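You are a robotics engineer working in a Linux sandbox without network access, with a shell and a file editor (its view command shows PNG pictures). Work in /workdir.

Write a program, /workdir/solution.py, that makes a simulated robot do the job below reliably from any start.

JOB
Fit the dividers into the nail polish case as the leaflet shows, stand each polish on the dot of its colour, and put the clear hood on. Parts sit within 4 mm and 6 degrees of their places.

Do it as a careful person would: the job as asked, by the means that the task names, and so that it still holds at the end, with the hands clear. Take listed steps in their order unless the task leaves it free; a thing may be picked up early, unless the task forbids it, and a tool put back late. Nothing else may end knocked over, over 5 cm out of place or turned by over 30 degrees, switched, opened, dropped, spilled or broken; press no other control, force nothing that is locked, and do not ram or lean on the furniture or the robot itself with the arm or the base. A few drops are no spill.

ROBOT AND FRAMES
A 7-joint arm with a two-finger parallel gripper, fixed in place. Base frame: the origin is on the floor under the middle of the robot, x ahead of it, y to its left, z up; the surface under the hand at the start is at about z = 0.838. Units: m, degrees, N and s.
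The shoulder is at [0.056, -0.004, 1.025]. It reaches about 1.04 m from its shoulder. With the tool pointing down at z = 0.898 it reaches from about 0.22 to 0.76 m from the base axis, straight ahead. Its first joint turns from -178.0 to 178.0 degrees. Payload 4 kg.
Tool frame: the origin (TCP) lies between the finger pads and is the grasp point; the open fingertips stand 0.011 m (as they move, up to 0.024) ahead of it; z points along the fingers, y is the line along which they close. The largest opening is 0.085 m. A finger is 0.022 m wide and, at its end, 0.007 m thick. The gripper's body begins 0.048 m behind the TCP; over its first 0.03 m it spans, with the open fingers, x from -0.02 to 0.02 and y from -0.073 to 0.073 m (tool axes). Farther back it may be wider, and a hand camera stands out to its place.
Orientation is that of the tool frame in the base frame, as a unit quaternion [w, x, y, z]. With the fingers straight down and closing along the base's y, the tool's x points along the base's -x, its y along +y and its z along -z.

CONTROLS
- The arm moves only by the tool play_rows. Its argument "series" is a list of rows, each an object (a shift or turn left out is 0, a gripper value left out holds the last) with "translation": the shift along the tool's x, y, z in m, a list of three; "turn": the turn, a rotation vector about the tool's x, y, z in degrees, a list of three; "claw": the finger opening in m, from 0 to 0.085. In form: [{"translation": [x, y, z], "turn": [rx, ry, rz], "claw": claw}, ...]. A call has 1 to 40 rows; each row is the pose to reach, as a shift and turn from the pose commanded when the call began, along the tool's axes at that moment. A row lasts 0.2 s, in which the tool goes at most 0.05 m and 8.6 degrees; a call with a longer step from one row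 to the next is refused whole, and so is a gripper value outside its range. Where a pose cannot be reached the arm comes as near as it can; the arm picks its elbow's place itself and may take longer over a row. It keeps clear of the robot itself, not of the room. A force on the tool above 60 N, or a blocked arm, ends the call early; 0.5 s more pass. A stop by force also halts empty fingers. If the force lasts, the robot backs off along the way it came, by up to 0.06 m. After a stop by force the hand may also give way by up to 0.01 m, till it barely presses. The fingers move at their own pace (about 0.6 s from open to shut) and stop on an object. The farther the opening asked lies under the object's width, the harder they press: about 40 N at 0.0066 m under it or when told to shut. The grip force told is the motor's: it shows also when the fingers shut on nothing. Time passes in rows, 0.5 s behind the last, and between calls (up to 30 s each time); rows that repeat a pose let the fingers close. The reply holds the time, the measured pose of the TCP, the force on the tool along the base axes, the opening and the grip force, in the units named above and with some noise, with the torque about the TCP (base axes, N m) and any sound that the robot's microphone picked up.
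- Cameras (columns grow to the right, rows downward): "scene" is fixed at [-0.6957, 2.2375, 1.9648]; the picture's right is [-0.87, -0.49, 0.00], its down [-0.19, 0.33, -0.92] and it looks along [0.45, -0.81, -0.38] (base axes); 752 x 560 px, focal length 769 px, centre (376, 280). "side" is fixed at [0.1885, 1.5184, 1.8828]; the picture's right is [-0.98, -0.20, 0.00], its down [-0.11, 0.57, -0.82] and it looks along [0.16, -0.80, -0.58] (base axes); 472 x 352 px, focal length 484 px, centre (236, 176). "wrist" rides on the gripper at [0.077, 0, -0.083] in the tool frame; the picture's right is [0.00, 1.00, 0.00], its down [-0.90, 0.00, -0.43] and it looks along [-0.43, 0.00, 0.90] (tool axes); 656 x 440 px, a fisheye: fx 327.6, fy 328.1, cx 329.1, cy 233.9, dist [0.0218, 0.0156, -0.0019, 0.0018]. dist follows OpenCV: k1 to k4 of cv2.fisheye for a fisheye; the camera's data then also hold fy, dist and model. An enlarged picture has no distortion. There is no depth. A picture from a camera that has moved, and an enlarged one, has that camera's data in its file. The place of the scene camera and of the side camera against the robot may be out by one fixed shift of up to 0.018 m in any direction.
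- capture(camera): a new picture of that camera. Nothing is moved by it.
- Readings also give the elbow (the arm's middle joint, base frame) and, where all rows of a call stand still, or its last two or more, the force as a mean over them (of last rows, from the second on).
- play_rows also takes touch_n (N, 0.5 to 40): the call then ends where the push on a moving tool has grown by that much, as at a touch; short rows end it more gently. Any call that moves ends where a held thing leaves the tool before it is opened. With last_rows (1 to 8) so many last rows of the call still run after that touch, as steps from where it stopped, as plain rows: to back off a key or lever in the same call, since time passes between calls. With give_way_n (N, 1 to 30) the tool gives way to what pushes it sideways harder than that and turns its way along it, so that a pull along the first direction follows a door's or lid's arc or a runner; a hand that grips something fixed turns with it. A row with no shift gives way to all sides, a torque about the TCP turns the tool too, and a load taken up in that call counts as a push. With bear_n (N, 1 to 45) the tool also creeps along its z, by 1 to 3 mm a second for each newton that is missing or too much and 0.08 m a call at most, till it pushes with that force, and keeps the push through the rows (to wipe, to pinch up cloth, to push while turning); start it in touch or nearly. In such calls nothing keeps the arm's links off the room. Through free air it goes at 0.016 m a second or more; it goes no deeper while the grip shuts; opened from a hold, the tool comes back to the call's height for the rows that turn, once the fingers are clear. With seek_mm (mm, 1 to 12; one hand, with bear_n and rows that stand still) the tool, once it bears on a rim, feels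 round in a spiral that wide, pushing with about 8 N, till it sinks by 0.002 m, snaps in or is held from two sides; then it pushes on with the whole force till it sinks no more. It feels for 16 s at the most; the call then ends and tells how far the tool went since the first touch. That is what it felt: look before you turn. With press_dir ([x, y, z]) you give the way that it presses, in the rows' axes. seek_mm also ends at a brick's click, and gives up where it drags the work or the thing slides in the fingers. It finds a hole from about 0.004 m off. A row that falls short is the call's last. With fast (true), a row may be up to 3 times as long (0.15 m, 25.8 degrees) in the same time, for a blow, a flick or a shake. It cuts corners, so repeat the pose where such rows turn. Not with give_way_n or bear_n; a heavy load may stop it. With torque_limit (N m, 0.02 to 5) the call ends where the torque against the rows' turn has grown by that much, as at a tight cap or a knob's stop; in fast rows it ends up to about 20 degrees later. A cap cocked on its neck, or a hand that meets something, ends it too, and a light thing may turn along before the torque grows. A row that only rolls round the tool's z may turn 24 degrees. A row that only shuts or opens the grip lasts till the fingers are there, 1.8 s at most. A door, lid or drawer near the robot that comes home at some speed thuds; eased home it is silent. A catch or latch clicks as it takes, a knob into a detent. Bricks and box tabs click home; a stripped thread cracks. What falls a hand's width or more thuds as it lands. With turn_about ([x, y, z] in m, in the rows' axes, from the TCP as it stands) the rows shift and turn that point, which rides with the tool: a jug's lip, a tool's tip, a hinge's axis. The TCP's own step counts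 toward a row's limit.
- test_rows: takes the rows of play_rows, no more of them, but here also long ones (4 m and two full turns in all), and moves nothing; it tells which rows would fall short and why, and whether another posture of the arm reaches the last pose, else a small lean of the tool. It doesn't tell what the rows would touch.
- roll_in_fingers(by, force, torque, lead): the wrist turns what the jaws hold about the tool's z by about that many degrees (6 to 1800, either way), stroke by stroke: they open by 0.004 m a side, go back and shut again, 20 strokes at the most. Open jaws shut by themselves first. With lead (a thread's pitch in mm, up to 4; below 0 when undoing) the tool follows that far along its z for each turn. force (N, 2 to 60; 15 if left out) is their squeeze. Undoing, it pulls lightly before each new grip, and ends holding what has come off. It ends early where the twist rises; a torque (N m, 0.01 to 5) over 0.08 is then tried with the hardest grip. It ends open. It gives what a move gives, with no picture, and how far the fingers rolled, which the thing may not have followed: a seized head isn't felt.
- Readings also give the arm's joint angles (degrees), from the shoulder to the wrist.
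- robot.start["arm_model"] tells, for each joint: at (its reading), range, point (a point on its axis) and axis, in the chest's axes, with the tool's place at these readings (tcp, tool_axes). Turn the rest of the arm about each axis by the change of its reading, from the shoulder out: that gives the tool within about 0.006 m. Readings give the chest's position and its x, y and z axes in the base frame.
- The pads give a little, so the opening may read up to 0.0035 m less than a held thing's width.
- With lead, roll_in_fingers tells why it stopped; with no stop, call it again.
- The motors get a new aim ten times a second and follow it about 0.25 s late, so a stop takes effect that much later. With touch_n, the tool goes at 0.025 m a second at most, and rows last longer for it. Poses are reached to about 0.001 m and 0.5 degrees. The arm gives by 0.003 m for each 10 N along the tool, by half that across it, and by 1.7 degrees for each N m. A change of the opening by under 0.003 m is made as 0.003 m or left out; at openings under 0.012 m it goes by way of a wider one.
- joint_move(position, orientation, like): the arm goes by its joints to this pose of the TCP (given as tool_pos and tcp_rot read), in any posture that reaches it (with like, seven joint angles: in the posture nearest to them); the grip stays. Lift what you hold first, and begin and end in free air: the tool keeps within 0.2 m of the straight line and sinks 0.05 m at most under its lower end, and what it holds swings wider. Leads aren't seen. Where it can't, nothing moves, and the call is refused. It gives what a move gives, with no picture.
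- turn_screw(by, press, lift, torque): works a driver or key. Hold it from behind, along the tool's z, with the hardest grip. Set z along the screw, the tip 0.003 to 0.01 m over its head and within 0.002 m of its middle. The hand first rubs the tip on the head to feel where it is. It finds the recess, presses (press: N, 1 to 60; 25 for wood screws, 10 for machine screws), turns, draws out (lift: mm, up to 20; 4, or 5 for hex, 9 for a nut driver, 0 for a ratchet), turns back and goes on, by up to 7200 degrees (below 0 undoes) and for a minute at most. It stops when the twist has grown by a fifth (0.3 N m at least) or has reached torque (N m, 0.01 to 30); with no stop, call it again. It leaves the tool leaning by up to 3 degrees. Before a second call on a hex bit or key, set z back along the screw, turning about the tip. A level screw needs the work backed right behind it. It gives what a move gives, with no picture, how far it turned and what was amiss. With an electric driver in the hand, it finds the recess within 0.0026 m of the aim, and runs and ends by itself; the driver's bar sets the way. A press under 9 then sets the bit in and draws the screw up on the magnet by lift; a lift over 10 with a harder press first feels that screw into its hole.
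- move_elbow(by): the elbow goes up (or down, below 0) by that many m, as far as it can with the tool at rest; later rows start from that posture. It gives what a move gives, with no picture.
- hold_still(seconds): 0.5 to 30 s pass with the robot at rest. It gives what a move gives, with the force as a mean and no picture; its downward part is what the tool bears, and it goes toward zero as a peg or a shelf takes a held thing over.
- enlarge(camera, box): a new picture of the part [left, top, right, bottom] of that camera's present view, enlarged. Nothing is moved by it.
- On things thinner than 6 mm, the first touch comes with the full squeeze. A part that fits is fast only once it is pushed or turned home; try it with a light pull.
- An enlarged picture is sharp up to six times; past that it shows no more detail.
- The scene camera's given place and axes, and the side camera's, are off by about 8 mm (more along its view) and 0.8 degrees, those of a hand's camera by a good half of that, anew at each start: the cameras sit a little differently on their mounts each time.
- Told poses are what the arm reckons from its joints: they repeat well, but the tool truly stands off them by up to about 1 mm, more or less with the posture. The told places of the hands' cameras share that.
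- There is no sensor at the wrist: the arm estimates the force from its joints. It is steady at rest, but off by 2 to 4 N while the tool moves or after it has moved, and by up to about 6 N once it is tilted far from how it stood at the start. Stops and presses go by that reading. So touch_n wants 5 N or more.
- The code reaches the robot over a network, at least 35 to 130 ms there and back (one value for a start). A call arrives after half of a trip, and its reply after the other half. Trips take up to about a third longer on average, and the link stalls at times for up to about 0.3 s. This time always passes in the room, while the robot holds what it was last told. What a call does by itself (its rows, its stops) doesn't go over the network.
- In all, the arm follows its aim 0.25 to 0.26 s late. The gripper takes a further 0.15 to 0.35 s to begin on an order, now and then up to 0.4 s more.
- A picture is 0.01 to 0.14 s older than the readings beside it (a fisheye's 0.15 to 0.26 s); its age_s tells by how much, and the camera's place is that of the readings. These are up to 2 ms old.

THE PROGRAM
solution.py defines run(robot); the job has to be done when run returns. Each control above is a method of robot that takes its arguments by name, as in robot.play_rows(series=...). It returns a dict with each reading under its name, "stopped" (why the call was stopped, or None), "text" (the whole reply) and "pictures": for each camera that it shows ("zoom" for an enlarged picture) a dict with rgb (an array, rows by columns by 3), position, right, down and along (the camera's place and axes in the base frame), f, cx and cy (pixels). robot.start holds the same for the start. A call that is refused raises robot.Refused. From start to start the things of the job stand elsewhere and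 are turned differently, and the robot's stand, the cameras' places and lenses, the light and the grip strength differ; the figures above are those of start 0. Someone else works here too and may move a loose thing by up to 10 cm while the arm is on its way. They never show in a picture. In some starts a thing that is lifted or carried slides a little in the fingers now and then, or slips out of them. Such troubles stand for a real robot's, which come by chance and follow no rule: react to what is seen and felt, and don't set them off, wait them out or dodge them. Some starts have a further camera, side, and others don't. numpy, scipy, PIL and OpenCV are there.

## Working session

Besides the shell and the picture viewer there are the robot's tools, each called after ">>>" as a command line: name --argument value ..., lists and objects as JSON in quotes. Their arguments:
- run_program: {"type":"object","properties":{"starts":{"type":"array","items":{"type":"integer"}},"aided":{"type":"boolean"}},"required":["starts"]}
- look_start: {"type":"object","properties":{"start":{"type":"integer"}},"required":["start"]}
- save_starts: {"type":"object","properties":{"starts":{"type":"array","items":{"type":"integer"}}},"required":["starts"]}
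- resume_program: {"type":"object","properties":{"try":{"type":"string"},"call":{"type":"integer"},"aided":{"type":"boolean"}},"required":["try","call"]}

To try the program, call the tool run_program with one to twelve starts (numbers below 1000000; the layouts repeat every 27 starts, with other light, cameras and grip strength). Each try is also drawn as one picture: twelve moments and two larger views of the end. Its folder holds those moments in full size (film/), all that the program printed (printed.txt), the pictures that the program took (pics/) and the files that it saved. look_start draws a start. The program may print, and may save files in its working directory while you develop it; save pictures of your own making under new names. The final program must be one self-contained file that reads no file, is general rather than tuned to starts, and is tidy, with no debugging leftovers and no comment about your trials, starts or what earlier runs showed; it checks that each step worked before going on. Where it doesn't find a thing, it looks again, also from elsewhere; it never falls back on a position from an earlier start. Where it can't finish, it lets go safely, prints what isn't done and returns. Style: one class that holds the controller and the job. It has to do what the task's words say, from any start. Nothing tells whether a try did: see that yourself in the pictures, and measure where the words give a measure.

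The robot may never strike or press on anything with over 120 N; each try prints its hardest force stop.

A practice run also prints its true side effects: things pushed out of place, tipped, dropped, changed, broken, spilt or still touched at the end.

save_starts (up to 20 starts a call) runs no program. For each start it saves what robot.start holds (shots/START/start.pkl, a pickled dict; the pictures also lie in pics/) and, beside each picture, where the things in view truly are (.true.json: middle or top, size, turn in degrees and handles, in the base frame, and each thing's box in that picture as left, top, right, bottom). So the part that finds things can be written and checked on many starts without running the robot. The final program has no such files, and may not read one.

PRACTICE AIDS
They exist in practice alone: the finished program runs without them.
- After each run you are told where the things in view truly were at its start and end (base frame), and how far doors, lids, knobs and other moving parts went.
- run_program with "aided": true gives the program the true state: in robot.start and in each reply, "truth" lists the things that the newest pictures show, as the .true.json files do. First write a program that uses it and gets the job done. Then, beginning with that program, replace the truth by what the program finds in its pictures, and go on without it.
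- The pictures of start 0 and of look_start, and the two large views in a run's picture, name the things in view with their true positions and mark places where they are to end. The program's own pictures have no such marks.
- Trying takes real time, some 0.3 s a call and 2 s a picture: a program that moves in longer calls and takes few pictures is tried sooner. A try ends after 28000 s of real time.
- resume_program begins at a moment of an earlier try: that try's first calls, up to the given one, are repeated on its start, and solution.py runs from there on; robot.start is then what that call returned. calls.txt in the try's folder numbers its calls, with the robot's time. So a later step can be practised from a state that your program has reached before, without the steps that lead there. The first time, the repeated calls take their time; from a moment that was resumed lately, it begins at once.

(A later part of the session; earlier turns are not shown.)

```bash
cd /workdir && cat src/b_fit.py src/c_find.py
```

```text
# ------------------------------------------------------------------ outlines
# An outline gives, for a camera at `eye` in the thing's own axes, points on the thing's edges,
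# the tangent at each (half the stretch that the point stands for) and the way out of the thing.

def line(start, end, out, spacing=0.008):
    start, end = np.array(start, float), np.array(end, float)
    count = max(1, round(np.linalg.norm(end - start) / spacing))
    points = start + (np.arange(count)[:, None] + 0.5) / count * (end - start)
    return np.hstack([points, np.tile((end - start) / count * 0.45, (count, 1)), np.tile(out, (count, 1))])


def ring(centre, radius, count):
    out = np.array([heading(a) for a in np.arange(count) * 2 * np.pi / count])
    return np.hstack([centre + radius * out, np.cross(UP, out) * radius * 1.6 / count, out])


def frame_lines(half, z, inset=0.004, sign=1):
    (a, b), (c, d) = half, half - inset
    return np.vstack([line([-c, s * b, z], [c, s * b, z], [0, s * sign, 0]) for s in (-1, 1)]
                     + [line([s * a, -d, z], [s * a, d, z], [s * sign, 0, 0]) for s in (-1, 1)])


def box_edges(low, high, eye, creases=True, spacing=0.008):
    """The edges of a box that the eye sees: its silhouette and, if asked, those inside it."""
    found = []
    for k in range(3):
        i, j = (k + 1) % 3, (k + 2) % 3
        for si, sj in ((-1, -1), (-1, 1), (1, -1), (1, 1)):
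            start, out = np.array(low, float), np.zeros(3)
            start[i], start[j] = (low, high)[si > 0][i], (low, high)[sj > 0][j]
            out[i], out[j] = si, sj
            faces = int(si * (eye[i] - start[i]) > 0) + int(sj * (eye[j] - start[j]) > 0)
            if faces == 1 or (faces == 2 and creases):
                end = start.copy()
                end[k] = high[k]
                found.append(line(start, end, out, spacing))
    return np.vstack(found)


def behind(points, eye, z):
    """Where the lines from the eye to the points cross the height z."""
    return points[:, :2] + (eye[:2] - points[:, :2]) * (z - points[:, 2:3]) / (eye[2] - points[:, 2:3])


def dots_outline(eye, colours=DOTS):
    edges = np.vstack([ring(level(PITCH * DOTS[colour], 0.0), DOT, 16) for colour in colours])
    return edges[np.all(abs(behind(edges[:, :3], eye, WALL)) < RIM - 0.008, axis=1)]


def case_outline(eye):
    base = box_edges(level(-BASE, -0.012), level(BASE, 0.0), eye, creases=False)
    base = base[np.any(abs(behind(base[:, :3], eye, WALL)) > RIM + 0.002, axis=1)]
    return np.vstack([frame_lines(RIM, WALL), frame_lines(RIM - PLATE, WALL, sign=-1), base])


def divider_outline(eye, kind):
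    half, slot = LENGTH[kind] / 2, SLOT[kind]
    edges = box_edges([-half, -PLATE / 2, 0.0], [half, PLATE / 2, WALL], eye, spacing=0.005)
    open_side = WALL if kind == 'grey' else 0.0
    edges = edges[(abs(abs(edges[:, 0]) - slot) > 0.0045) | (abs(edges[:, 2] - open_side) > 1e-4)]
    near = np.sign(eye[1]) * PLATE / 2
    cuts = [line([x, near, WALL / 2], [x, near, open_side], [-side, 0, 0], 0.006)
            for side in (-1, 1) for x in (side * 0.0026 - slot, side * 0.0026 + slot)]
    if kind == 'grey':
        cuts += [line([x, -PLATE / 2, WALL], [x, PLATE / 2, WALL], [-side, 0, 0])
                 for side in (-1, 1) for x in (side * 0.0028 - slot, side * 0.0028 + slot)]
    return np.vstack([edges] + cuts)


def divider_ends(eye, kind):
    """The short edges, with their bevels, that an eye in the divider's own plane sees."""
    half, low = LENGTH[kind] / 2, WALL - BEVEL
    marks = [(half + BEVEL, BEVEL), (half + BEVEL, low), (half, WALL), (-half, WALL)]
    if kind == 'grey':
        marks += [(slot + x, z) for slot in (-SLOT[kind], SLOT[kind]) for x, z in ((0.0036, WALL), (-0.0026, low), (-0.0036, WALL))]
    return np.array([[np.sign(eye[0]) * x, 0, z, 0, 0.0013, 0, 1, 0, 0] for x, z in marks])


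def hood_outline(eye):
    return box_edges(level(-HOOD, 0.0), HOOD, eye, creases=False, spacing=0.012)


def turned_outline(eye, profile, spacing=0.006):
    """The silhouette of a convex turned part, given as rows of height and radius."""
    ray = unit(profile[:, 0].mean() * UP - eye)
    side = unit(np.cross(UP, ray) + [1e-9, 0.0, 0.0])
    ahead = np.cross(ray, side)
    angles = (np.arange(16) + 0.5) * np.pi / 8
    out = np.cos(angles)[:, None] * side + np.sin(angles)[:, None] * ahead
    rim = profile[np.argmax(out[:, 2:] * profile[:, 0] + np.hypot(out[:, :1], out[:, 1:2]) * profile[:, 1], 1)]
    parts = [np.hstack([rim[:, :1] * UP + rim[:, 1:] * unit(out * [1, 1, 0]), np.cross(ray, out) * 0.0012, out])]
    first, last = profile[profile[:, 1] > 0.9 * profile[:, 1].max()][[0, -1], 0]
    for height in np.arange(first + 0.003, last - 0.002, spacing / max(ahead[2], 0.2)):
        radius = np.interp(height, *profile.T)
        parts += [np.hstack([height * UP + s * radius * side, ahead * 0.002, s * side])[None] for s in (-1, 1)]
    return np.vstack(parts)


def covered(points, eye, profile, margin):
    """Whether the eye sees the points within a turned part's silhouette."""
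    rays = unit(points - eye)
    heights = np.linspace(profile[0, 0], profile[-1, 0], 12)
    crossings = eye + rays[:, None] * ((heights - eye[2]) / np.where(abs(rays[:, 2:]) < 1e-6, 1e-6, rays[:, 2:]))[..., None]
    return np.any(np.hypot(crossings[..., 0], crossings[..., 1]) < np.interp(heights, *profile.T) + margin, 1)


def polish_outline(eye):
    body, cap = turned_outline(eye, BODY), turned_outline(eye, CAP)
    return np.vstack([body[~covered(body[:, :3], eye, CAP, 0.002)], cap[~covered(cap[:, :3], eye, BODY, 0.002)]])


def collar_outline(eye):
    """The two edges of the gold ring under a bottle's cap, on the side that faces the eye."""
    edges = np.vstack([ring(height * UP, 0.0084, 24) for height in (0.037, 0.040)])
    facing = edges[:, 6:] @ unit(eye - 0.038 * UP) > 0.7 * np.hypot(*unit(eye - 0.038 * UP)[:2])
    edges[:, 6:] = np.sign(edges[:, 2:3] - 0.038) * UP
    return edges[facing & (unit(eye - 0.038 * UP)[2] > -0.5)]


def knob_outline(eye):
    return turned_outline(eye, np.array([[KNOB_TOP - 0.018, KNOB], [KNOB_TOP - 0.002, KNOB], [KNOB_TOP, KNOB - 0.002]]))


# ------------------------------------------------------------------ fitting

def eye_of(view, frame):
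    return (view.place - frame[:3, 3]) @ frame[:3, :3]


def edge_probe(view, frame, outline):
    """The outline's points that the view shows, with their pixels, tangents and outward normals."""
    edges = outline(eye_of(view, frame))
    pixels, ahead, outside = project(view, carry(frame, np.stack(
        [edges[:, :3], edges[:, :3] + edges[:, 3:6], edges[:, :3] + 0.001 * edges[:, 6:]])))
    tangents = ahead - pixels
    normals = unit(tangents[:, ::-1] * [1, -1])
    normals *= np.where(np.sum(normals * (outside - pixels), 1) < 0, -1, 1)[:, None]
    seen = (sample(view.clear, pixels) > 0.99) & (np.linalg.norm(tangents, axis=1) > 0.7)
    return edges[seen, :3], pixels[seen], tangents[seen], normals[seen]


def edge_strength(view, name, pixels, tangents, normals, span):
    """How strong an edge crosses each normal, pixel by pixel from -span to span."""
    steps = np.arange(-span - 1, span + 2)
    spots = (pixels[:, None, None] + steps[:, None, None] * normals[:, None, None]
             + np.linspace(-1, 1, 5)[:, None] * tangents[:, None, None])
    values = sample(layer(view, name), spots).mean(2)
    drop = values[:, :-2] - values[:, 2:]
    strength = np.linalg.norm(drop, axis=2) if drop.ndim == 3 else np.maximum(drop, 0)
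    return strength * (sample(view.clear, spots[:, :, 2]) > 0.99)[:, 1:-1]


def nearest_edges(strength, expected, window):
    """The offset and strength of the best edge near each expected offset."""
    span, rows = strength.shape[1] // 2, np.arange(len(strength))
    offsets = np.arange(-span, span + 1)
    crest = np.zeros_like(strength)
    crest[:, 1:-1] = strength[:, 1:-1] * (strength[:, 1:-1] >= np.maximum(strength[:, :-2], strength[:, 2:]))
    near = np.exp(-0.5 * ((offsets - expected[:, None]) / np.reshape(window, (-1, 1))) ** 2)
    k = np.clip(np.argmax(np.sqrt(crest) * near, 1), 1, 2 * span - 1)
    before, top, after = strength[rows, k - 1], crest[rows, k], strength[rows, k + 1]
    return k - span + np.clip(0.5 * (before - after) / np.minimum(before - 2 * top + after, -1e-6), -1, 1), top


def fit(views, frame, cues, spread, pivot=None, rounds=3):
    """Fit a thing's pose to its edges. cues: (outline, layer, weight); spread: the doubt about the
    pose, three shifts in mm and three turns in degrees, in its own axes or the pivot's. Gives the
    pose and, from 0 to 1, how well its edges are borne out."""
    offset_of_pivot = np.eye(4) if pivot is None else np.linalg.inv(frame) @ pivot

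    def changed(by):
        return nudged(frame @ offset_of_pivot, by) @ np.linalg.inv(offset_of_pivot)

    spread = np.array(spread, float) * np.repeat([1e-3, np.pi / 180], 3)
    random, total, support = np.random.default_rng(0), np.zeros(6), 0.0
    for stage in range(rounds):
        reach = 0.3 ** stage
        rows = []
        for view in views:
            for outline, name, weight in cues:
                points, pixels, tangents, normals = edge_probe(view, frame, outline)
                if not len(points):
                    continue
                moved = np.stack([carry(changed(1e-4 * way), points) for way in np.eye(6)])
                slope = np.sum((project(view, moved) - pixels) * normals, 2).T * spread * 1e4
                scale = view.fx * 1e-3 / np.linalg.norm(carry(frame, points) - view.place, axis=1)
                rows.append((view, name, pixels, tangents, normals, slope, scale, np.full(len(points), weight)))
        if not rows:
            return frame, 0.0
        slope, scale, weight = (np.concatenate([row[k] for row in rows]) for k in (5, 6, 7))
        span = int(np.clip(2.5 * reach * np.linalg.norm(slope, axis=1).max(), 8, 120))
        strength = np.vstack([edge_strength(*row[:5], span) for row in rows])
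        typical = max(np.median(strength.max(1)), 0.04)
        merit = (strength / (strength + typical) * weight[:, None]).astype(np.float32)

        change, index = np.zeros(6), np.arange(len(slope))
        for width in reach * np.array([1.0, 0.5, 0.25, 0.1])[stage:]:
            smooth = ndimage.gaussian_filter1d(merit, max(0.7, 0.15 * width * np.median(np.linalg.norm(slope, axis=1))))
            trials = change + width * random.standard_normal((1200, 6)) * random.uniform(0, 1.3, (1200, 1))
            at = np.clip(np.round(trials @ slope.T).astype(int) + span, 0, 2 * span)
            change = trials[np.argmax(smooth[index, at].sum(1) / weight.sum() - 0.004 * ((total + trials) ** 2).sum(1))]

        window = np.maximum(1.2, 0.5 * scale)
        for _ in range(4):
            offset, top = nearest_edges(strength, slope @ change, window)
            sure = top / (top + 0.5 * typical)
            trust = weight * sure / (1 + ((offset - slope @ change) / (0.6 * window)) ** 2) ** 2 / window ** 2
            change = np.linalg.solve(slope.T * trust @ slope + np.eye(6), slope.T @ (trust * offset) - total)
        borne = ramp(abs(offset - slope @ change), 1.6 * window, 0.8 * window) * ramp(top, 0.02, 0.08)
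        support = float(np.sum(weight * borne) / (weight.sum() + 5))
        frame, total = changed(change * spread), total + change
    return frame, support


def contrast(views, frame, outline, name, depth=0.003):
    """How much more of a layer lies just inside the outline than just outside it."""
    inside, outside, count = 0.0, 0.0, 8.0
    for view in views:
        edges = outline(eye_of(view, frame))
        pixels = project(view, carry(frame, edges[:, :3] + np.reshape([-depth, depth], (2, 1, 1)) * unit(edges[:, 6:])))
        seen = sample(view.clear, pixels).min(0)
        values = sample(layer(view, name), pixels) * seen
        inside, outside, count = inside + values[0].sum(), outside + values[1].sum(), count + seen.sum()
    return float((inside - outside) / count)


def balance_by_floor(views, case):
    """The colour balance for a camera in which the counter burns out, from the case's dark floor."""
    points = carry(case, corners(*zip(-PITCH / 2, PITCH / 2), (0.0,)))
    return FLOOR_COLOUR / np.median([sample(blur(view.rgb, 4), project(view, points)) for view in views], (0, 1))


def calibrate(views, case, mount):
    """Fit the camera's error on its mount, and the case's pose, to the dots in several views."""
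    state = np.concatenate([mount, case[:3, 3], [azimuth(case[:3, 0])]])
    for window in (6.0, 3.0, 1.5):
        marks = []
        for view in views:
            aim(view, state[:6])
            guess = find_case([view], case[:3, 3], 0.05)[0][1] if window > 5 else flat_pose(*state[6:])
            seen, support = fit([view], guess, [(dots_outline, 'light', 1.0)],
                                np.array([1, 1, 1, 0.15, 0.15, 0.4]) * window, rounds=2)
            points, pixels, tangents, normals = edge_probe(view, seen, dots_outline)
            if support > 0.5:
                offset, _ = nearest_edges(edge_strength(view, 'light', pixels, tangents, normals, 6), 0 * pixels[:, 0], 1.5)
                marks.append((view, points, pixels + offset[:, None] * normals, normals))

        def misfit(trial):
            errors = [trial[:3] / 0.004, trial[3:6] / 0.007, [(trial[8] - FLOOR) / 0.00005]]
            for mark_view, mark_points, mark_pixels, mark_normals in marks:
                aim(mark_view, trial[:6])
                error = np.sum((project(mark_view, carry(flat_pose(*trial[6:]), mark_points)) - mark_pixels) * mark_normals, 1)
                errors.append(error / (1 + (error / (2 * window)) ** 2) ** 0.25)
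            return np.concatenate(errors)

        if len(marks) < 4:
            return None
        result = least_squares(misfit, state, x_scale=1e-3)
        state = result.x
    return (state[:6], flat_pose(*state[6:])) if np.median(abs(result.fun)) < 1.0 else None


# ------------------------------------------------------------------ finding things

def ranked(found):
    """Pairs of a score and a pose, the best first."""
    return sorted(found, key=lambda item: -item[0])


def patch(half, count, middle=(0.0, 0.0)):
    xs, ys = (np.linspace(-h, h, n) + m for h, n, m in zip(half, count, middle))
    return corners(xs, ys, (0.0,))[:, :2]


def border(half, count=5):
    points = patch(half, (count, count))
    return points[np.any(abs(points) >= np.array(half) - 1e-9, axis=1)]


def outline_of(name):
    if name in DOTS:
        return polish_outline
    if name in LENGTH:
        return lambda eye: divider_outline(eye, name)
    return hood_outline if name == 'hood' else case_outline


def cues_of(name):
    outline = outline_of(name)
    if name in DOTS:
        return [(outline, name, 1.0), (outline, 'edges', 0.6)] + [(collar_outline, 'edges', 1.0)] * (name == 'white')
    if name == 'hood':
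        return [(outline, 'tint', 1.0), (outline, 'edges', 0.4), (knob_outline, 'edges', 0.6)]
< truncated lines 296-306 >
... kind == 'grey' else kind, depth) * (1 + collar)


def nearest_views(views, point, count):
    showing = [view for view in views if sample(view.clear, project(view, point[None]))[0] > 0.99]
    return sorted(showing, key=lambda view: np.linalg.norm(view.place - point))[:count]


def find_case(views, centre, reach, seated=()):
    pattern = [(colour, FLOOR + 0.034 * (colour in seated), PITCH * np.array([DOTS[colour]]), 0.1) for colour in DOTS]
    pattern += [('white', FLOOR + WALL, border(RIM - 0.002), 0.5), ('dark', FLOOR + WALL, border(RIM - 0.002), -0.3),
                ('dark', FLOOR, border(BASE - 0.003), 0.3), ('dark', FLOOR, patch(PITCH * 1.5, (4, 4)) * 0.9, 0.3)]
    found = []
    for score, x, y, yaw in scan(views, pattern, centre, reach, np.radians(np.arange(0, 360, 3)), 2, 0.003):
        guess = flat_pose(x, y, FLOOR, yaw)
        inside = {name: guess @ seat_of(name) for name in seated if name != 'hood'}
        frame, support = fit([hidden(view, inside) for view in nearest_views(views, guess[:3, 3], 4)], guess,
                             cues_of('case'), [3, 3, 0.01, 0.01, 0.01, 2.5])
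        found.append((score * support, frame))
    return ranked(found)


def find_row(views, case):
    """A frame on the middle line of the polishes' board, level with the case, with y away from the robot."""
    pattern = [('wood', BOARD, border((0.135, 0.075), 7), 1.0), ('wood', BOARD, patch((0.1, 0.04), (5, 3)), 1.0),
               ('wood', BOARD, border((0.155, 0.095), 7), -1.0)]
    _, x, y, yaw = scan(views, pattern, case[:3, 3], 0.4, np.radians(np.arange(0, 180, 3)), 1, 0.006)[0]
    row = flat_pose(x, y, COUNTER, yaw + np.pi * (heading(yaw + np.pi / 2) @ (case[:3, 3] - SHOULDER) < 0))
    return shifted(row, row[:3, 0] * (row[:3, 0] @ (case[:3, 3] - row[:3, 3])))


def fit_hood(views, frame, spreads):
    for spread in spreads:
        frame, support = fit(views, frame, cues_of('hood'), spread, nudged(frame, [0, 0, KNOB_TOP, 0, 0, 0]))
    return support * ramp(contrast(views, frame, knob_outline, 'brass', 0.002), -0.3, 0.3), frame


def find_hood(views, centre, reach):
    top, knob = COUNTER + 0.004 + HOOD[2], COUNTER + KNOB_TOP - 0.002
    pattern = [('brass', knob, patch((0.006, 0.006), (3, 3)), 0.6), ('brass', knob, border((0.025, 0.025), 3), -0.6),
               ('tint', top, border(HOOD[:2] - 0.006, 6), 2.0), ('tint', top, border(HOOD[:2] + 0.008, 6), -1.5),
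               ('tint', top, patch((0.04, 0.04), (2, 2)), 0.5)]
    found = []
    for _, x, y, yaw in scan(views, pattern, centre, reach, np.radians(np.arange(0, 180, 3)), 5, 0.003):
        near = nearest_views(views, np.array([x, y, top]), 3)
        found.append(ranked(fit_hood(near, flat_pose(x, y, COUNTER + 0.004, yaw + turn), [[4, 4, 4, 0.3, 0.3, 3]])
                            for turn in (0, np.pi / 2))[0])
    return ranked(found)


def find_dividers(views, kind, centre, reach, count):
    half = LENGTH[kind] / 2
    pattern = [(kind, BOARD + height, patch((half - 0.004, 0), (12, 1)), 0.5) for height in (0.02, 0.03)]
    pattern += [(kind, BOARD + 0.032, patch((half - 0.004, 0.014), (8, 2)), -0.8),
                (kind, BOARD + 0.03, patch((half + 0.006, 0), (2, 1)), -0.2)]
    found = []
    for _, x, y, yaw in scan(views, pattern, centre, reach, np.radians(np.arange(0, 180, 2)), count):
        near = nearest_views(views, np.array([x, y, BOARD]), 3)
        ground = BOARD if plan_map(near, 'wood', carry(flat_pose(x, y, 0, yaw), ring(0 * UP, 0.03, 12)[:, :3]), BOARD).mean() > 0.15 else COUNTER
        frame, support = fit(near, flat_pose(x, y, ground, yaw), cues_of(kind), [4, 3, 0.5, 2, 0.1, 2])
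        found.append((support * ramp(contrast(near, frame, outline_of(kind), kind, 0.002), -0.1, 0.4), frame))
    return ranked(found)


def lying_polish(middle, angle, ground=COUNTER):
    """The pose of a bottle that lies with its body's middle at this place, its cap toward the angle."""
    return pose(level(middle, ground + 0.0147) - MIDDLE[2] * heading(angle), along(heading(angle)))


def settled(kind, frame):
    """A part's pose made exact where it nearly lies, or a bottle nearly stands, on the counter, a board or the case's floor."""
    middle = carry(frame, MIDDLE)
    for ground in (COUNTER, BOARD, FLOOR):
        if kind in LENGTH:
            if abs(frame[2, 1]) > 0.99 and abs(middle[2] - PLATE / 2 - ground) < 0.0025:
                long_side, face = heading(azimuth(frame[:3, 0])), np.sign(frame[2, 1]) * UP
                axes = np.column_stack([long_side, face, np.cross(long_side, face)])
                return pose(level(middle, ground + PLATE / 2) - axes @ MIDDLE, axes)
        elif tilt_of(frame) < 6 and abs(frame[2, 3] - ground) < 0.0039:
            return flat_pose(*(middle + 0.02 * frame[:3, 2])[:2], ground, 0.0)
        elif abs(tilt_of(frame) - 90) < 7 and abs(middle[2] - 0.0147 - ground) < 0.004:
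            return lying_polish(middle, azimuth(frame[:3, 2]), ground)
    return frame if kind in LENGTH else pose(frame[:3, 3], along(frame[:3, 2]))


def has_fallen(name, frame):
    """Whether a part is a divider that stands neither in the rack, nor in the case, nor on the counter."""
    return kind_of(name) in LENGTH and (tilt_of(frame) > 3 or frame[2, 3] > FLOOR + 0.002)


def doubt_about(name, frame):
    """How far a resting part may be from its known pose, in mm and degrees along and about its own axes."""
    if has_fallen(name, frame):
        return [1.5, 0.5, 1.5, 0.05, 1.5, 0.05] if abs(frame[2, 1]) > 0.9999 else [1.5, 1.5, 1.5, 3, 1.5, 1.5]
    if name not in DOTS:
        return [3, 3, 0.3, 0.1, 0.1, 2] if name == 'hood' else [0.7, 2, 0.05, 1, 0.05, 1.5]
    if tilt_of(frame) < 1:
        return [3, 3, 0.05, 0.01, 0.01, 0.01]
    return [3, 0.3, 4, 0.3, 5, 0.01] if abs(tilt_of(frame) - 90) < 0.1 else [2, 2, 2, 4, 4, 0.01]


def circle(radius, count=8):
    return ring(np.zeros(3), radius, count)[:, :2]


def polish_at(views, colour, spot, ground):
    """The best (score, pose) of a bottle that stands, leans or lies near the spot."""
    standing = [(colour, ground + 0.016, patch((0.008, 0.008), (3, 3)), 1.0), (colour, ground + 0.016, circle(0.026), -1.0),
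                (colour, ground + 0.06, circle(0.003, 4), 0.7), (colour, ground + 0.06, circle(0.02), -0.7)]
    lying = [(colour, ground + 0.015, points, weight) for points, weight in (
        (patch((0.011, 0.01), (3, 3)), 1.0), (patch((0.013, 0.003), (4, 2), (0.038, 0)), 0.8),
        (patch((0.012, 0.022), (3, 2)), -0.7), (patch((0.012, 0.015), (3, 2), (0.04, 0)), -0.7),
        (patch((0.044, 0.005), (2, 3), (0.02, 0)), -0.4))]
    if colour == 'white':
        lying.append(('brass', ground + 0.02, patch((0, 0.004), (1, 3), (0.0215, 0)), 4.0))

    def judged(guess, spread):
        frame, support = fit(views, guess, cues_of(colour), spread)
        return support * likeness(views, frame, colour), frame

    _, x, y, _ = scan(views, standing, spot, 0.03, [0.0], 1)[0]
    found = [judged(flat_pose(x, y, ground, 0.0), [3, 3, 4, 0.01, 0.01, 0.01])]
    _, x, y, yaw = scan(views, lying, spot, 0.03, np.radians(np.arange(0, 360, 10)), 1)[0]
    found.append(judged(lying_polish([x, y], yaw, ground), [3, 4, 3, 0.5, 7, 0.01]))
    leaning = [judged(frame, [3, 3, 3, 10, 10, 0.01]) for _, frame in found]
    return ranked(found + [(0.8 * score, frame) for score, frame in leaning])[0]


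def find_polish(views, colour, centre, reach, others, ground=COUNTER + 0.004):
    step = 0.003
    grid = plan_grid(centre[:2] - reach - 0.03, centre[:2] + reach + 0.03, step)
    paint = blur(plan_map(views, colour, grid, ground + 0.016), 0.005 / step)
    wide = cv2.morphologyEx(paint, cv2.MORPH_OPEN, cv2.getStructuringElement(cv2.MORPH_ELLIPSE, (17, 17)))
    blobs = paint - wide
    for name, frame in others.items():
        half = bounds(name).max(0)[:2] + 0.01 * (name not in DOTS)
        blobs *= np.any(abs(carry(np.linalg.inv(frame), grid + frame[2, 3] * UP)[..., :2]) > half, -1) | (name in DOTS)
    blobs = blur(blobs, 0.005 / step)[10:-10, 10:-10]
    spots = [level(grid[j + 10, i + 10], ground + 0.016) for j, i in peaks(blobs, 12 if colour == 'white' else 4, int(0.04 / step))
             if blobs[j, i] > max(0.25 * blobs.max(), 0.03)]
    return ranked(polish_at(near, colour, spot, ground) for spot in spots if (near := nearest_views(views, spot, 6)))


def painted(view, kind, points):
    """Above 0 where the view shows a fallen part's colour at the points, below 0 where it shows another."""
    pixels = project(view, points)
    return (sample(layer(view, 'slate' if kind == 'grey' else kind), pixels) - 0.35) * sample(view.clear, pixels)


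def overlap(views, kind, middles, axes):
    """For each pose of a part: how much of its silhouette lies on its colour, less how much does not."""
    total = 0.0
    for low, high, radius in solids(kind):
        size = high - low + 1.7 * radius
        spans = [np.linspace(-0.5, 0.5, 2 * min(int(side / 0.012), 8) + 3)[1::2] * side for side in size]
        points = middles[:, None] + ((low + high) / 2 - MIDDLE + corners(*spans)) @ np.swapaxes(axes, 1, 2)
        for view in views:
            area = abs(np.einsum('nij,ni->nj', axes, unit(view.place - middles))) @ (size.prod() / size)
            total += np.sqrt(area) * painted(view, kind, points).mean(1)
    return total


def guess_fallen(views, kind, centre, reach):
    """Rough poses, the best first, of a divider or bottle that may lie any way round near the centre."""
    random = np.random.default_rng(0)
    middles = level(centre, COUNTER) + random.uniform([-reach, -reach, 0.0], [reach, reach, 0.09], (30000, 3))
    paint = sum(painted(view, kind, middles) + 0.35 for view in views) * random.uniform(0.6, 1, len(middles))
    middles = middles[np.argsort(-paint)[:1500]].repeat(4, 0)
    angles = random.uniform(-np.pi, np.pi, (len(middles), 3)) * [1, 0.1 if kind in LENGTH else 0.5, 1]
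    axes = Rotation.from_euler('ZYX', angles).as_matrix()
    merit = overlap(views, kind, middles, axes)
    for step, count in zip(0.8 ** np.arange(12), [80] * 3 + [30] * 9):
        parents = np.argsort(-merit)[:count].repeat(30)
        sway = step * random.standard_normal((len(parents), 6)) * random.uniform(0, 1, (len(parents), 1))
        sway[::30] = 0
        middles = middles[parents] + 0.012 * sway[:, :3]
        axes = axes[parents] @ Rotation.from_rotvec(sway[:, 3:] * ([0.7, 0.25, 0.25] if kind in LENGTH else 0.7)).as_matrix()
        merit = overlap(views, kind, middles, axes) - (middles[:, 2] < COUNTER)
        best = 30 * np.arange(count) + merit.reshape(count, 30).argmax(1)
        middles, axes, merit = middles[best], axes[best], merit[best]
    kept = []
    for k in np.argsort(-merit):
        if all(np.linalg.norm(middles[k] - middles[other]) > 0.008 for other in kept):
            kept.append(k)
    return [pose(middles[k] - axes[k] @ MIDDLE, axes[k]) for k in kept[:4]]


def improved(found, judged, shaken, retries):
    """The best (score, pose) after more fits that start from the best poses so far, shaken at random."""
    random = np.random.default_rng(0)
    for _ in range(retries):
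        _, frame = ranked(found)[random.integers(min(len(found), 3))]
        found.append(judged(shaken(frame, random.standard_normal(8))))
    return ranked(found)[0]


def find_fallen(views, kind, centre, reach, others, retries=40):
    """The best (score, pose) of a divider or bottle in any pose near the centre, also upright in a cell of the case.
    It has to rest on the counter, a board, the rack or one of the other things."""
    masked = [hidden(view, {name: frame for name, frame in others.items() if kind_of(name) == kind}) for view in views]
    balls, widest_gap, found = thing_balls(kind), 0.025 if kind in LENGTH else 0.013, []

    def judged(frame, spreads=([3, 3, 3, 7, 4, 3], [1, 1, 1, 2, 1, 1])):
        for spread in spreads:
            frame, support = fit(views, frame, cues_of(kind), spread, frame @ pose(MIDDLE, np.eye(3)))
        points = carry(frame, balls[:, :3])
        gap = (np.min([points[:, 2] - COUNTER] + [distance_to(*other, points) for other in others.items()], 0) - balls[:, 3]).min()
        return support * likeness(masked, frame, kind, 0.002) * ramp(gap, -0.01, -0.005) * ramp(gap, widest_gap + 0.005, widest_gap), frame

    def flipped(frame):
        return nudged(frame, [0, 0, WALL, np.pi, 0, 0]) if kind in LENGTH else frame

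    def shaken(frame, by):
        frame = flipped(frame) if by[7] > 0.4 else frame
        return shifted(nudged(frame, by[:6] * [0.006, 0.002, 0.002, 0.2, 0.08, 0.02]), 0.008 * by[6] * UP)

    guesses = guess_fallen(masked, kind, centre, reach)
    if kind in LENGTH:
        guesses += [flipped(guess) for guess in guesses] + [frame for _, frame in find_dividers(masked, kind, centre, reach, 2)]
    else:
        guesses += [frame for _, frame in find_polish(masked, kind, centre, reach, others)[:2]]
        if np.linalg.norm(others['case'][:2, 3] - centre[:2]) < reach:
            found = [judged(others['case'] @ seat_of(cell), [[3, 3, 0.05, 0.01, 0.01, 0.01]]) for cell in DOTS]
    return improved([(1.5 * score, frame) for score, frame in found] + [judged(guess) for guess in guesses], judged, shaken, retries)


def find_leaning_hood(views, guess):
    """The best (score, pose) of the hood near a guess, also where it leans on something."""
    knob = pose(KNOB_TOP * UP, np.eye(3))

    def judged(frame):
        return fit_hood(views, frame, [[5, 5, 6, 4, 4, 4], [1.5, 1.5, 2, 1, 1, 1]])

    def shaken(frame, by):
        return nudged(frame @ knob, by[:6] * [0.008, 0.008, 0.015, 0.15, 0.15, 0.1]) @ np.linalg.inv(knob)

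    return improved([judged(nudged(guess, [0, 0, lift, 0, 0, turn])) for lift in (0.0, 0.03) for turn in (0.0, np.pi / 2)], judged, shaken, 60)


def find_held(view, name, frame, width):
    """The pose of a part in the fingers, where it may have slid down or swung, and how well that is borne out."""
    kind, across, clear = kind_of(name), view.tool[:3, 1], view.clear.copy()
    gap = project(view, carry(view.tool, corners((-0.085, 0.03), (-width / 2 - 0.0004, width / 2 + 0.0004), (-0.005, 0.03))))
    cv2.fillConvexPoly(clear, cv2.convexHull(gap.round().astype(np.int32)), 1)
    view, cues = Record(**{**vars(view), 'clear': clear}), cues_of(kind)
    if width == PLATE:
        cues = edge_on_cues(kind)
    elif kind in DOTS:
        cues = [(polish_outline, 'edges', 1.0), (collar_outline, 'edges', 1.0)]
    ahead = unit(np.cross(across, UP))
    pivot = pose(carry(view.tool, (reach_of_tips(width) - 0.01) * UP), np.column_stack([ahead, across, np.cross(ahead, across)]))
    spread = [0.8, 0.3, 4, 0.2, 3, 3] if name == 'hood' else [0.8, 0.3, 4, 0.2, 1.5, 0.3]
    found = [fit([view], shifted(frame, -drop * UP), cues, spread, pivot) for drop in (0.0, 0.008, 0.014)]
    best = max(found, key=lambda item: item[1])
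    return best if best[1] > found[0][1] + 0.1 else found[0]
```

```bash
cd /workdir && sed -n 28,48p src/c_find.py; cat src/d_room.py src/e_arm.py
```

```text
def cues_of(name):
    outline = outline_of(name)
    if name in DOTS:
        return [(outline, name, 1.0), (outline, 'edges', 0.6)] + [(collar_outline, 'edges', 1.0)] * (name == 'white')
    if name == 'hood':
        return [(outline, 'tint', 1.0), (outline, 'edges', 0.4), (knob_outline, 'edges', 0.6)]
    return [(outline, 'edges', 1.0)] + [(dots_outline, 'light', 1.0)] * (name == 'case')


def edge_on_cues(kind):
    return [(outline_of(kind), 'edges', 0.3), (lambda eye: divider_ends(eye, kind), 'edges', 5.0)]


def likeness(views, frame, kind, depth=0.003):
    """How well a part's colour fills its outline. As much else is white, the gold collar helps to tell the white bottle."""
    collar = ramp(contrast(views, frame, collar_outline, 'brass', 0.0015), 0.0, 0.15) if kind == 'white' else 0.0
    return contrast(views, frame, outline_of(kind), 'slate' if kind == 'grey' else kind, depth) * (1 + collar)


def nearest_views(views, point, count):
    showing = [view for view in views if sample(view.clear, project(view, point[None]))[0] > 0.99]


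# ------------------------------------------------------------------ free space

def foot_points(view, z):
    """Where each pixel's ray meets the plane at z."""
    rows, columns = view.clear.shape
    x, y = np.meshgrid((np.arange(columns) - view.cx) / view.fx, (np.arange(rows) - view.cy) / view.fy)
    depth = np.ones_like(x)
    if view.dist is not None:
        angle = radius = np.maximum(np.hypot(x, y), 1e-9)
        for _ in range(4):
            angle = radius / np.polyval([*view.dist[::-1], 1.0], angle ** 2)
        depth = radius / np.tan(angle)
    rays = np.stack([x, y, depth], -1) @ view.axes.T
    return view.place[:2] + rays[..., :2] * (z - view.place[2]) / np.minimum(rays[..., 2:], -1e-3)


def counter_grid(row, step):
    return carry(row, plan_grid((-0.66, -0.36), (0.66, 0.3), step)).astype(np.float32) * np.float32([1, 1, 0])


def grid_index(grid, points):
    steps = (np.array([grid[0, -1], grid[-1, 0]]) - grid[0, 0]) / (np.array(grid.shape[1::-1])[:, None] - 1)
    return (points[..., :2] - grid[0, 0, :2]) @ np.linalg.inv(steps[:, :2])


def grid_lookup(image, grid, points):
    return sample(image, grid_index(grid, points))


def tidied(mask, operation, size):
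    return cv2.morphologyEx(mask.astype(np.uint8), operation, np.ones((size, size), np.uint8)) > 0


def mark_ground(views, row):
    """Mark where each view shows the bare counter: there its grain agrees with that in another view."""
    grid = counter_grid(row, 0.0015)
    grains = []
    for view in views:
        pixels = project(view, grid + COUNTER * UP)
        flat = sample(blur(layer(view, 'edges')[..., 0], view.fx / 700), pixels)
        grain = blur(flat, 0.7) - blur(flat, 2.5)
        grain /= np.sqrt(blur(grain * grain, 2.0)) + 0.004
        dx, dy = cv2.Sobel(grain, -1, 1, 0), cv2.Sobel(grain, -1, 0, 1)
        xx, xy, yy = blur(dx * dx, 3.0), blur(dx * dy, 3.0), blur(dy * dy, 3.0)
        grains.append(grain * (np.hypot(xx - yy, 2 * xy) < 0.85 * (xx + yy)) * (sample(view.clear, pixels) > 0.99))
    for view, grain in zip(views, grains):
        match = np.zeros_like(grain)
        for other, other_grain in zip(views, grains):
            if np.linalg.norm(view.place - other.place) > 0.03:
                match = np.maximum(match, blur(grain * other_grain, 3.0))
        bare = tidied(tidied(match > 0.4, cv2.MORPH_OPEN, 7), cv2.MORPH_CLOSE, 7)
        plain = ramp(hsv_of(view)[1], 0.35, 0.25)
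        view.ground, view.token = grid_lookup(bare, grid, foot_points(view, COUNTER)) * plain > 0.5, object()


def kind_of(name):
    return name.split()[0]


def solids(name):
    """A thing as boxes (low, high, 0) and rounded rods (end, end, radius) in its own axes."""
    kind = kind_of(name)
    if kind in DOTS:
        return [(0.011 * UP, 0.021 * UP, 0.0155), (0.035 * UP, 0.066 * UP, 0.0085)]
    if kind in LENGTH:
        half = np.array([LENGTH[kind], PLATE]) / 2
        return [(level(-half, 0.0), level(half, WALL), 0)]
    if kind == 'hood':
        return [(level(-HOOD, 0.0), HOOD, 0), (HOOD[2] * UP, (KNOB_TOP - 0.008) * UP, KNOB + 0.001)]
    if kind == 'rack':
        return [(np.array([x - 0.005, -0.008, 0.0]), np.array([x + 0.005, 0.008, 0.012]), 0) for x in (-0.04, 0.04)]
    if kind == 'bump':
        return [(np.array([-0.011, -0.004, 0.0]), np.array([0.011, 0.004, 0.003]), 0)]
    inner = RIM - PLATE
    walls = [(-RIM, [-inner[0], RIM[1]]), ([inner[0], -RIM[1]], RIM), (-RIM, [RIM[0], -inner[1]]), ([-RIM[0], inner[1]], RIM)]
    return [(level(-BASE, -0.012), level(BASE, 0.0), 0)] + [(level(a, 0.0), level(b, WALL), 0) for a, b in walls]


def distance_to(name, frame, points):
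    local, gaps = carry(np.linalg.inv(frame), points), []
    for low, high, radius in solids(name):
        beyond = np.maximum(low - local, local - high)
        gaps.append(np.linalg.norm(np.maximum(beyond, 0), axis=-1) + np.minimum(beyond.max(-1), 0) - radius)
    return np.min(gaps, 0)


def bounds(name, margin=0.0):
    parts = solids(name)
    low, high = np.min([a - r for a, _, r in parts], 0), np.max([b + r for _, b, r in parts], 0)
    return corners(*zip(low - margin, high + margin))


def hidden(view, things):
    """The view without the parts of it that these things cover."""
    clear = view.clear.copy()
    for name, frame in things.items():
        for low, high, radius in solids(name):
            pixels = project(view, carry(frame, corners(*zip(low - radius - 0.001, high + radius + 0.001))))
            cv2.fillConvexPoly(clear, cv2.convexHull(np.clip(pixels, -2e4, 2e4).astype(np.int32)), 0)
    return Record(**{**vars(view), 'clear': clear})


def thing_balls(name):
    """A thing as balls (x, y, z, radius) in its own axes."""
    balls = []
    for low, high, radius in solids(name):
        spans = [np.linspace(a, b, 1 + int((b - a) / 0.03) + (b - a > 0.005)) if radius else
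                 np.linspace(a + 0.002, b - 0.002, 1 + int((b - a) / 0.025)) for a, b in zip(low, high)]
        balls += [[*point, radius or 0.002] for point in corners(*spans)]
    return np.array(balls)


def hand_balls(opening):
    """The gripper, its camera and the wrist as balls (x, y, z, radius) in the tool's axes."""
    y, tip = opening / 2, reach_of_tips(opening)
    pivot = np.array([0.007, y + 0.0255, tip - 0.051, 0.008])
    knee = np.array([0.008, 0.0555 + 0.08 * opening, -0.064 - 0.28 * opening, 0.009])
    quarter = [[0.0095, y + 0.0015, tip - 0.0015, 0.0015], [0.0095, y + 0.006, tip - 0.0015, 0.0015],
               *([0.006, y + 0.003 + back / 7, tip - back, 0.005] for back in np.arange(0.006, 0.04, 0.008)),
               [0.005, y + 0.013, tip - 0.043, 0.008], [0.012, y + 0.007, tip - 0.046, 0.008],
               pivot, (pivot + knee) / 2, knee, [0.012, 0.02, -0.072, 0.014]]
    middle = [[0, 0.014, -0.098, 0.03], [0.082, 0.008, -0.094, 0.024], [0.062, 0.024, -0.165, 0.027]]
    single = [[0.05, 0, -0.112, 0.02], [-0.043, 0, -0.107, 0.023],
              *([0, 0, -back, 0.045] for back in (0.135, 0.17, 0.21, 0.26, 0.31))]
    return np.vstack([np.array(quarter) * [i, j, 1, 1] for i in (-1, 1) for j in (-1, 1)]
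                     + [np.array(middle) * [1, j, 1, 1] for j in (-1, 1)] + [single])


def new_room(row):
    """An unexplored map of the space over the counter. Its near side and its top count as free."""
    step = 0.006
    grid = counter_grid(row, step)
    heights = COUNTER + step * np.arange(2, 54)
    back = (grid - row[:3, 3]) @ row[:3, 1]
    near = (back < -0.19) | (np.linalg.norm(grid[..., :2] - SHOULDER[:2], axis=-1) < 0.36)
    return Record(row=row, step=step, grid=grid, heights=heights, free=near | (back < 0.17) & (heights[:, None, None] > 1.125),
                  wall=back > 0.17, counter=np.zeros(near.shape, bool), board=np.zeros(near.shape, bool), gaps=None, fixed={})


def carve(room, views, things):
    """Free the space through which the views see the counter, a board or a thing of the job."""
    grid = room.grid
    boards = plan_map(views, 'wood', grid, BOARD) > 0.35
    for name, frame in things.items():
        if abs(frame[2, 3] - BOARD) < 0.002 and tilt_of(frame) < 5:
            boards |= distance_to(name, frame, grid + (BOARD + 0.015) * UP) < 0.008
    room.board |= tidied(tidied(tidied(boards, cv2.MORPH_OPEN, 3), cv2.MORPH_CLOSE, 9), cv2.MORPH_OPEN, 9)
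    for view in views:
        room.counter |= sample(layer(view, 'ground'), project(view, grid + COUNTER * UP)) > 0.5
        lowest = np.where(layer(view, 'ground') > 0.5, COUNTER, 9).astype(np.float32)
        lowest[(layer(view, 'wood') > 0.25) & (grid_lookup(room.board, grid, foot_points(view, BOARD)) > 0.5)] = COUNTER
        for name, frame in things.items():
            box = carry(frame, bounds(name))
            inside = np.zeros(lowest.shape, np.uint8)
            cv2.fillConvexPoly(inside, cv2.convexHull(np.clip(project(view, box), -2e4, 2e4).astype(np.int32)), 1)
            inside = (inside > 0) & (layer(view, name) > 0.5 if name in DOTS else True)
            lowest[inside] = np.minimum(lowest[inside], box[:, 2].max())
        lowest[view.clear < 0.5] = 9
        lowest = cv2.morphologyEx(lowest, cv2.MORPH_OPEN, np.ones((5, 5), np.uint8))
        for k, z in enumerate(room.heights):
            room.free[k] |= sample(9 - lowest, project(view, grid + z * UP)) > 9 - z
    room.free[room.heights < 0.96] |= room.board
    for name, frame in things.items():
        spot = np.linalg.norm(grid[..., :2] - frame[:2, 3], axis=-1) < 0.14
        points = grid[spot] + room.heights[:, None, None] * UP
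        local, box = carry(np.linalg.inv(frame), points), bounds(name, 0.02)
        room.free[:, spot] |= (distance_to(name, frame, points) < 0.014 if name in DOTS or tilt_of(frame) > 5
                               else np.all((local > box[0]) & (local < box[-1] + UP), -1))
    solid = np.array([tidied(~free, cv2.MORPH_OPEN, 3 if z > COUNTER + 0.04 else 1) for z, free in zip(room.heights, room.free)])
    for k in np.nonzero(room.heights > 1.03)[0]:
        solid[k] &= tidied(solid[k - 1], cv2.MORPH_DILATE, 1 + 2 * (k % 2)) | room.wall
    labels, _ = ndimage.label(solid)
    solid &= (np.bincount(labels.ravel()) > 60)[labels]
    room.gaps = room.step * (ndimage.distance_transform_edt(~solid) - ndimage.distance_transform_edt(solid)).astype(np.float32)


def room_at(room, things, tools, balls):
    """For each pose, the room that its balls have. Surfaces that are known well count as farther off than they are."""
    points = np.swapaxes(tools[:, :3, :3] @ balls[:, :3].T + tools[:, :3, 3:], 1, 2)
    radii = np.broadcast_to(balls[:, 3], points.shape[:2])
    gap = 5 * (points[..., 2] - radii - COUNTER)
    if room is not None:
        index = [(points[..., 2] - room.heights[0]) / room.step, *np.moveaxis(grid_index(room.grid, points), -1, 0)[::-1]]
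        gap = np.minimum(gap - 5 * (BOARD - COUNTER) * (grid_lookup(room.board, room.grid, points) > 0.3),
                         ndimage.map_coordinates(room.gaps, index, order=1, mode='nearest') - radii)
        things = {**room.fixed, **things}
    for name, frame in things.items():
        close = np.linalg.norm(points - frame[:3, 3], axis=-1) < (0.14 if name in DOTS else 0.2)
        gap[close] = np.minimum(gap[close], 1.7 * (distance_to(name, frame, points[close]) - radii[close]))
    return gap.min(1)


def free_spots(room, things, frame, name, count):
    """Shifts that bring a thing to the barest stretches of the counter within easy reach, the nearer the better."""
    bare = tidied(room.counter, cv2.MORPH_CLOSE, 7) & ~room.board & np.all(room.gaps[:12] > 0, 0)
    for other, place in things.items():
        hull = grid_index(room.grid, carry(place, bounds(other)))
        bare = cv2.fillConvexPoly(bare.astype(np.uint8), cv2.convexHull(hull.round().astype(np.int32)), 0) > 0
    margins = ndimage.distance_transform_edt(np.pad(bare, 1))[1:-1, 1:-1] * room.step
    spots = room.grid[::2, ::2]
    foot = carry(frame, corners(*np.linspace(bounds(name)[0], bounds(name)[-1], 4).T)) - frame[:3, 3]
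    margin = grid_lookup(margins, room.grid, spots[:, :, None] + foot).min(-1)
    merit = (np.minimum(margin, 0.07) - 0.3 * np.maximum(abs(np.linalg.norm((spots - SHOULDER)[..., :2], axis=-1) - 0.47) - 0.08, 0)
             - 0.05 * np.linalg.norm((spots - frame[:3, 3])[..., :2], axis=-1))
    merit[margin < 0.015] = -1
    return [level(spots[j, i] - frame[:3, 3], 0.0) for j, i in peaks(merit, count, 7) if merit[j, i] > -1]


# ------------------------------------------------------------------ the arm

SHOULDER = np.array([0.06, 0.0, 1.025])
UPPER_ARM, FOREARM, HAND = 0.421, 0.3145, 0.3095


def joints_for(tools):
    """The joint angles, in degrees, that reach a pose, or each of several, with the elbow up."""
    x, y, z = (tools[..., :3, 3] - HAND * tools[..., :3, 2] - SHOULDER).T
    bend = np.arccos(np.clip((x * x + y * y + z * z - UPPER_ARM ** 2 - FOREARM ** 2) / (2 * UPPER_ARM * FOREARM), -1, 1))
    lift = np.arctan2(np.hypot(x, y), z) - np.arctan2(FOREARM * np.sin(bend), UPPER_ARM + FOREARM * np.cos(bend))
    forearm = Rotation.from_euler('ZY', np.stack([np.arctan2(y, x), lift + bend], -1))
    rest = forearm.inv().as_matrix() @ tools[..., :3, :3]
    return np.degrees([np.arctan2(y, x), lift, 0 * x, bend, -np.arctan2(rest[..., 1, 2], rest[..., 0, 2]),
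                       np.arccos(np.clip(rest[..., 2, 2], -1, 1)), -np.arctan2(-rest[..., 2, 1], rest[..., 2, 0])])


def slack(tools):
    """How many degrees the nearest joint keeps from an awkward angle; below 0 the pose is out of reach."""
    first, _, _, elbow, roll, wrist, twist = joints_for(tools)
    return np.min([150 - abs(first), elbow - 16, 140 - elbow, 120 - abs(roll), wrist - 14, 113 - wrist, 160 - abs(twist)], 0)


def straight(start, end, step=0.04, turn=7.0):
    change = turn_of(start[:3, :3].T @ end[:3, :3])
    shift = end[:3, 3] - start[:3, 3]
    count = int(max(np.linalg.norm(shift) / step, np.degrees(np.linalg.norm(change)) / turn)) + 1
    return [pose(start[:3, 3] + part * shift, start[:3, :3] @ spin(part * change))
            for part in np.arange(1, count + 1) / count]


def swung(start, end, step=0.04):
    """Poses round the arm's base from start to end, on which the last joint never has to wrap."""
    def terms(tool):
        offset = tool[:3, 3] - SHOULDER
        return np.array([azimuth(offset), np.hypot(*offset[:2]), offset[2], joints_for(tool)[6],
                         *(tool[:3, 2] @ spin(azimuth(offset) * UP))])

    first, last = terms(start), terms(end)
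    marks = [start]
    for part in np.arange(1, 60) / 60:
        angle, radius, height, twist, *way = first + part * (last - first)
        tool = pose(SHOULDER + radius * heading(angle) + height * UP, spin(angle * UP) @ along(unit(np.array(way))))
        marks.append(nudged(tool, [0, 0, 0, 0, 0, np.radians(joints_for(tool)[6] - twist)]))
    marks.append(end)
    effort = np.cumsum([max(np.linalg.norm(b[:3, 3] - a[:3, 3]) / step,
                            np.degrees(np.linalg.norm(turn_of(a[:3, :3].T @ b[:3, :3]))) / 7.0)
                        for a, b in zip(marks, marks[1:])])
    count = int(effort[-1]) + 1
    poses = []
    for at in np.interp(np.arange(1, count + 1) / count * effort[-1], [0, *effort], np.arange(61))[:-1]:
        a, b = marks[int(at)], marks[int(at) + 1]
        poses.append(pose(a[:3, 3] + at % 1 * (b[:3, 3] - a[:3, 3]),
                          a[:3, :3] @ spin(at % 1 * turn_of(a[:3, :3].T @ b[:3, :3]))))
    return poses + [end]


def eye_pose(place, yaw, lean):
    """The tool's pose that puts the camera at a place; yaw counts from the arm's own direction."""
    axes = hand_axes(azimuth(place - SHOULDER) + np.radians(yaw), np.radians(lean))
    return pose(place - axes @ CAMERA, axes)
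```

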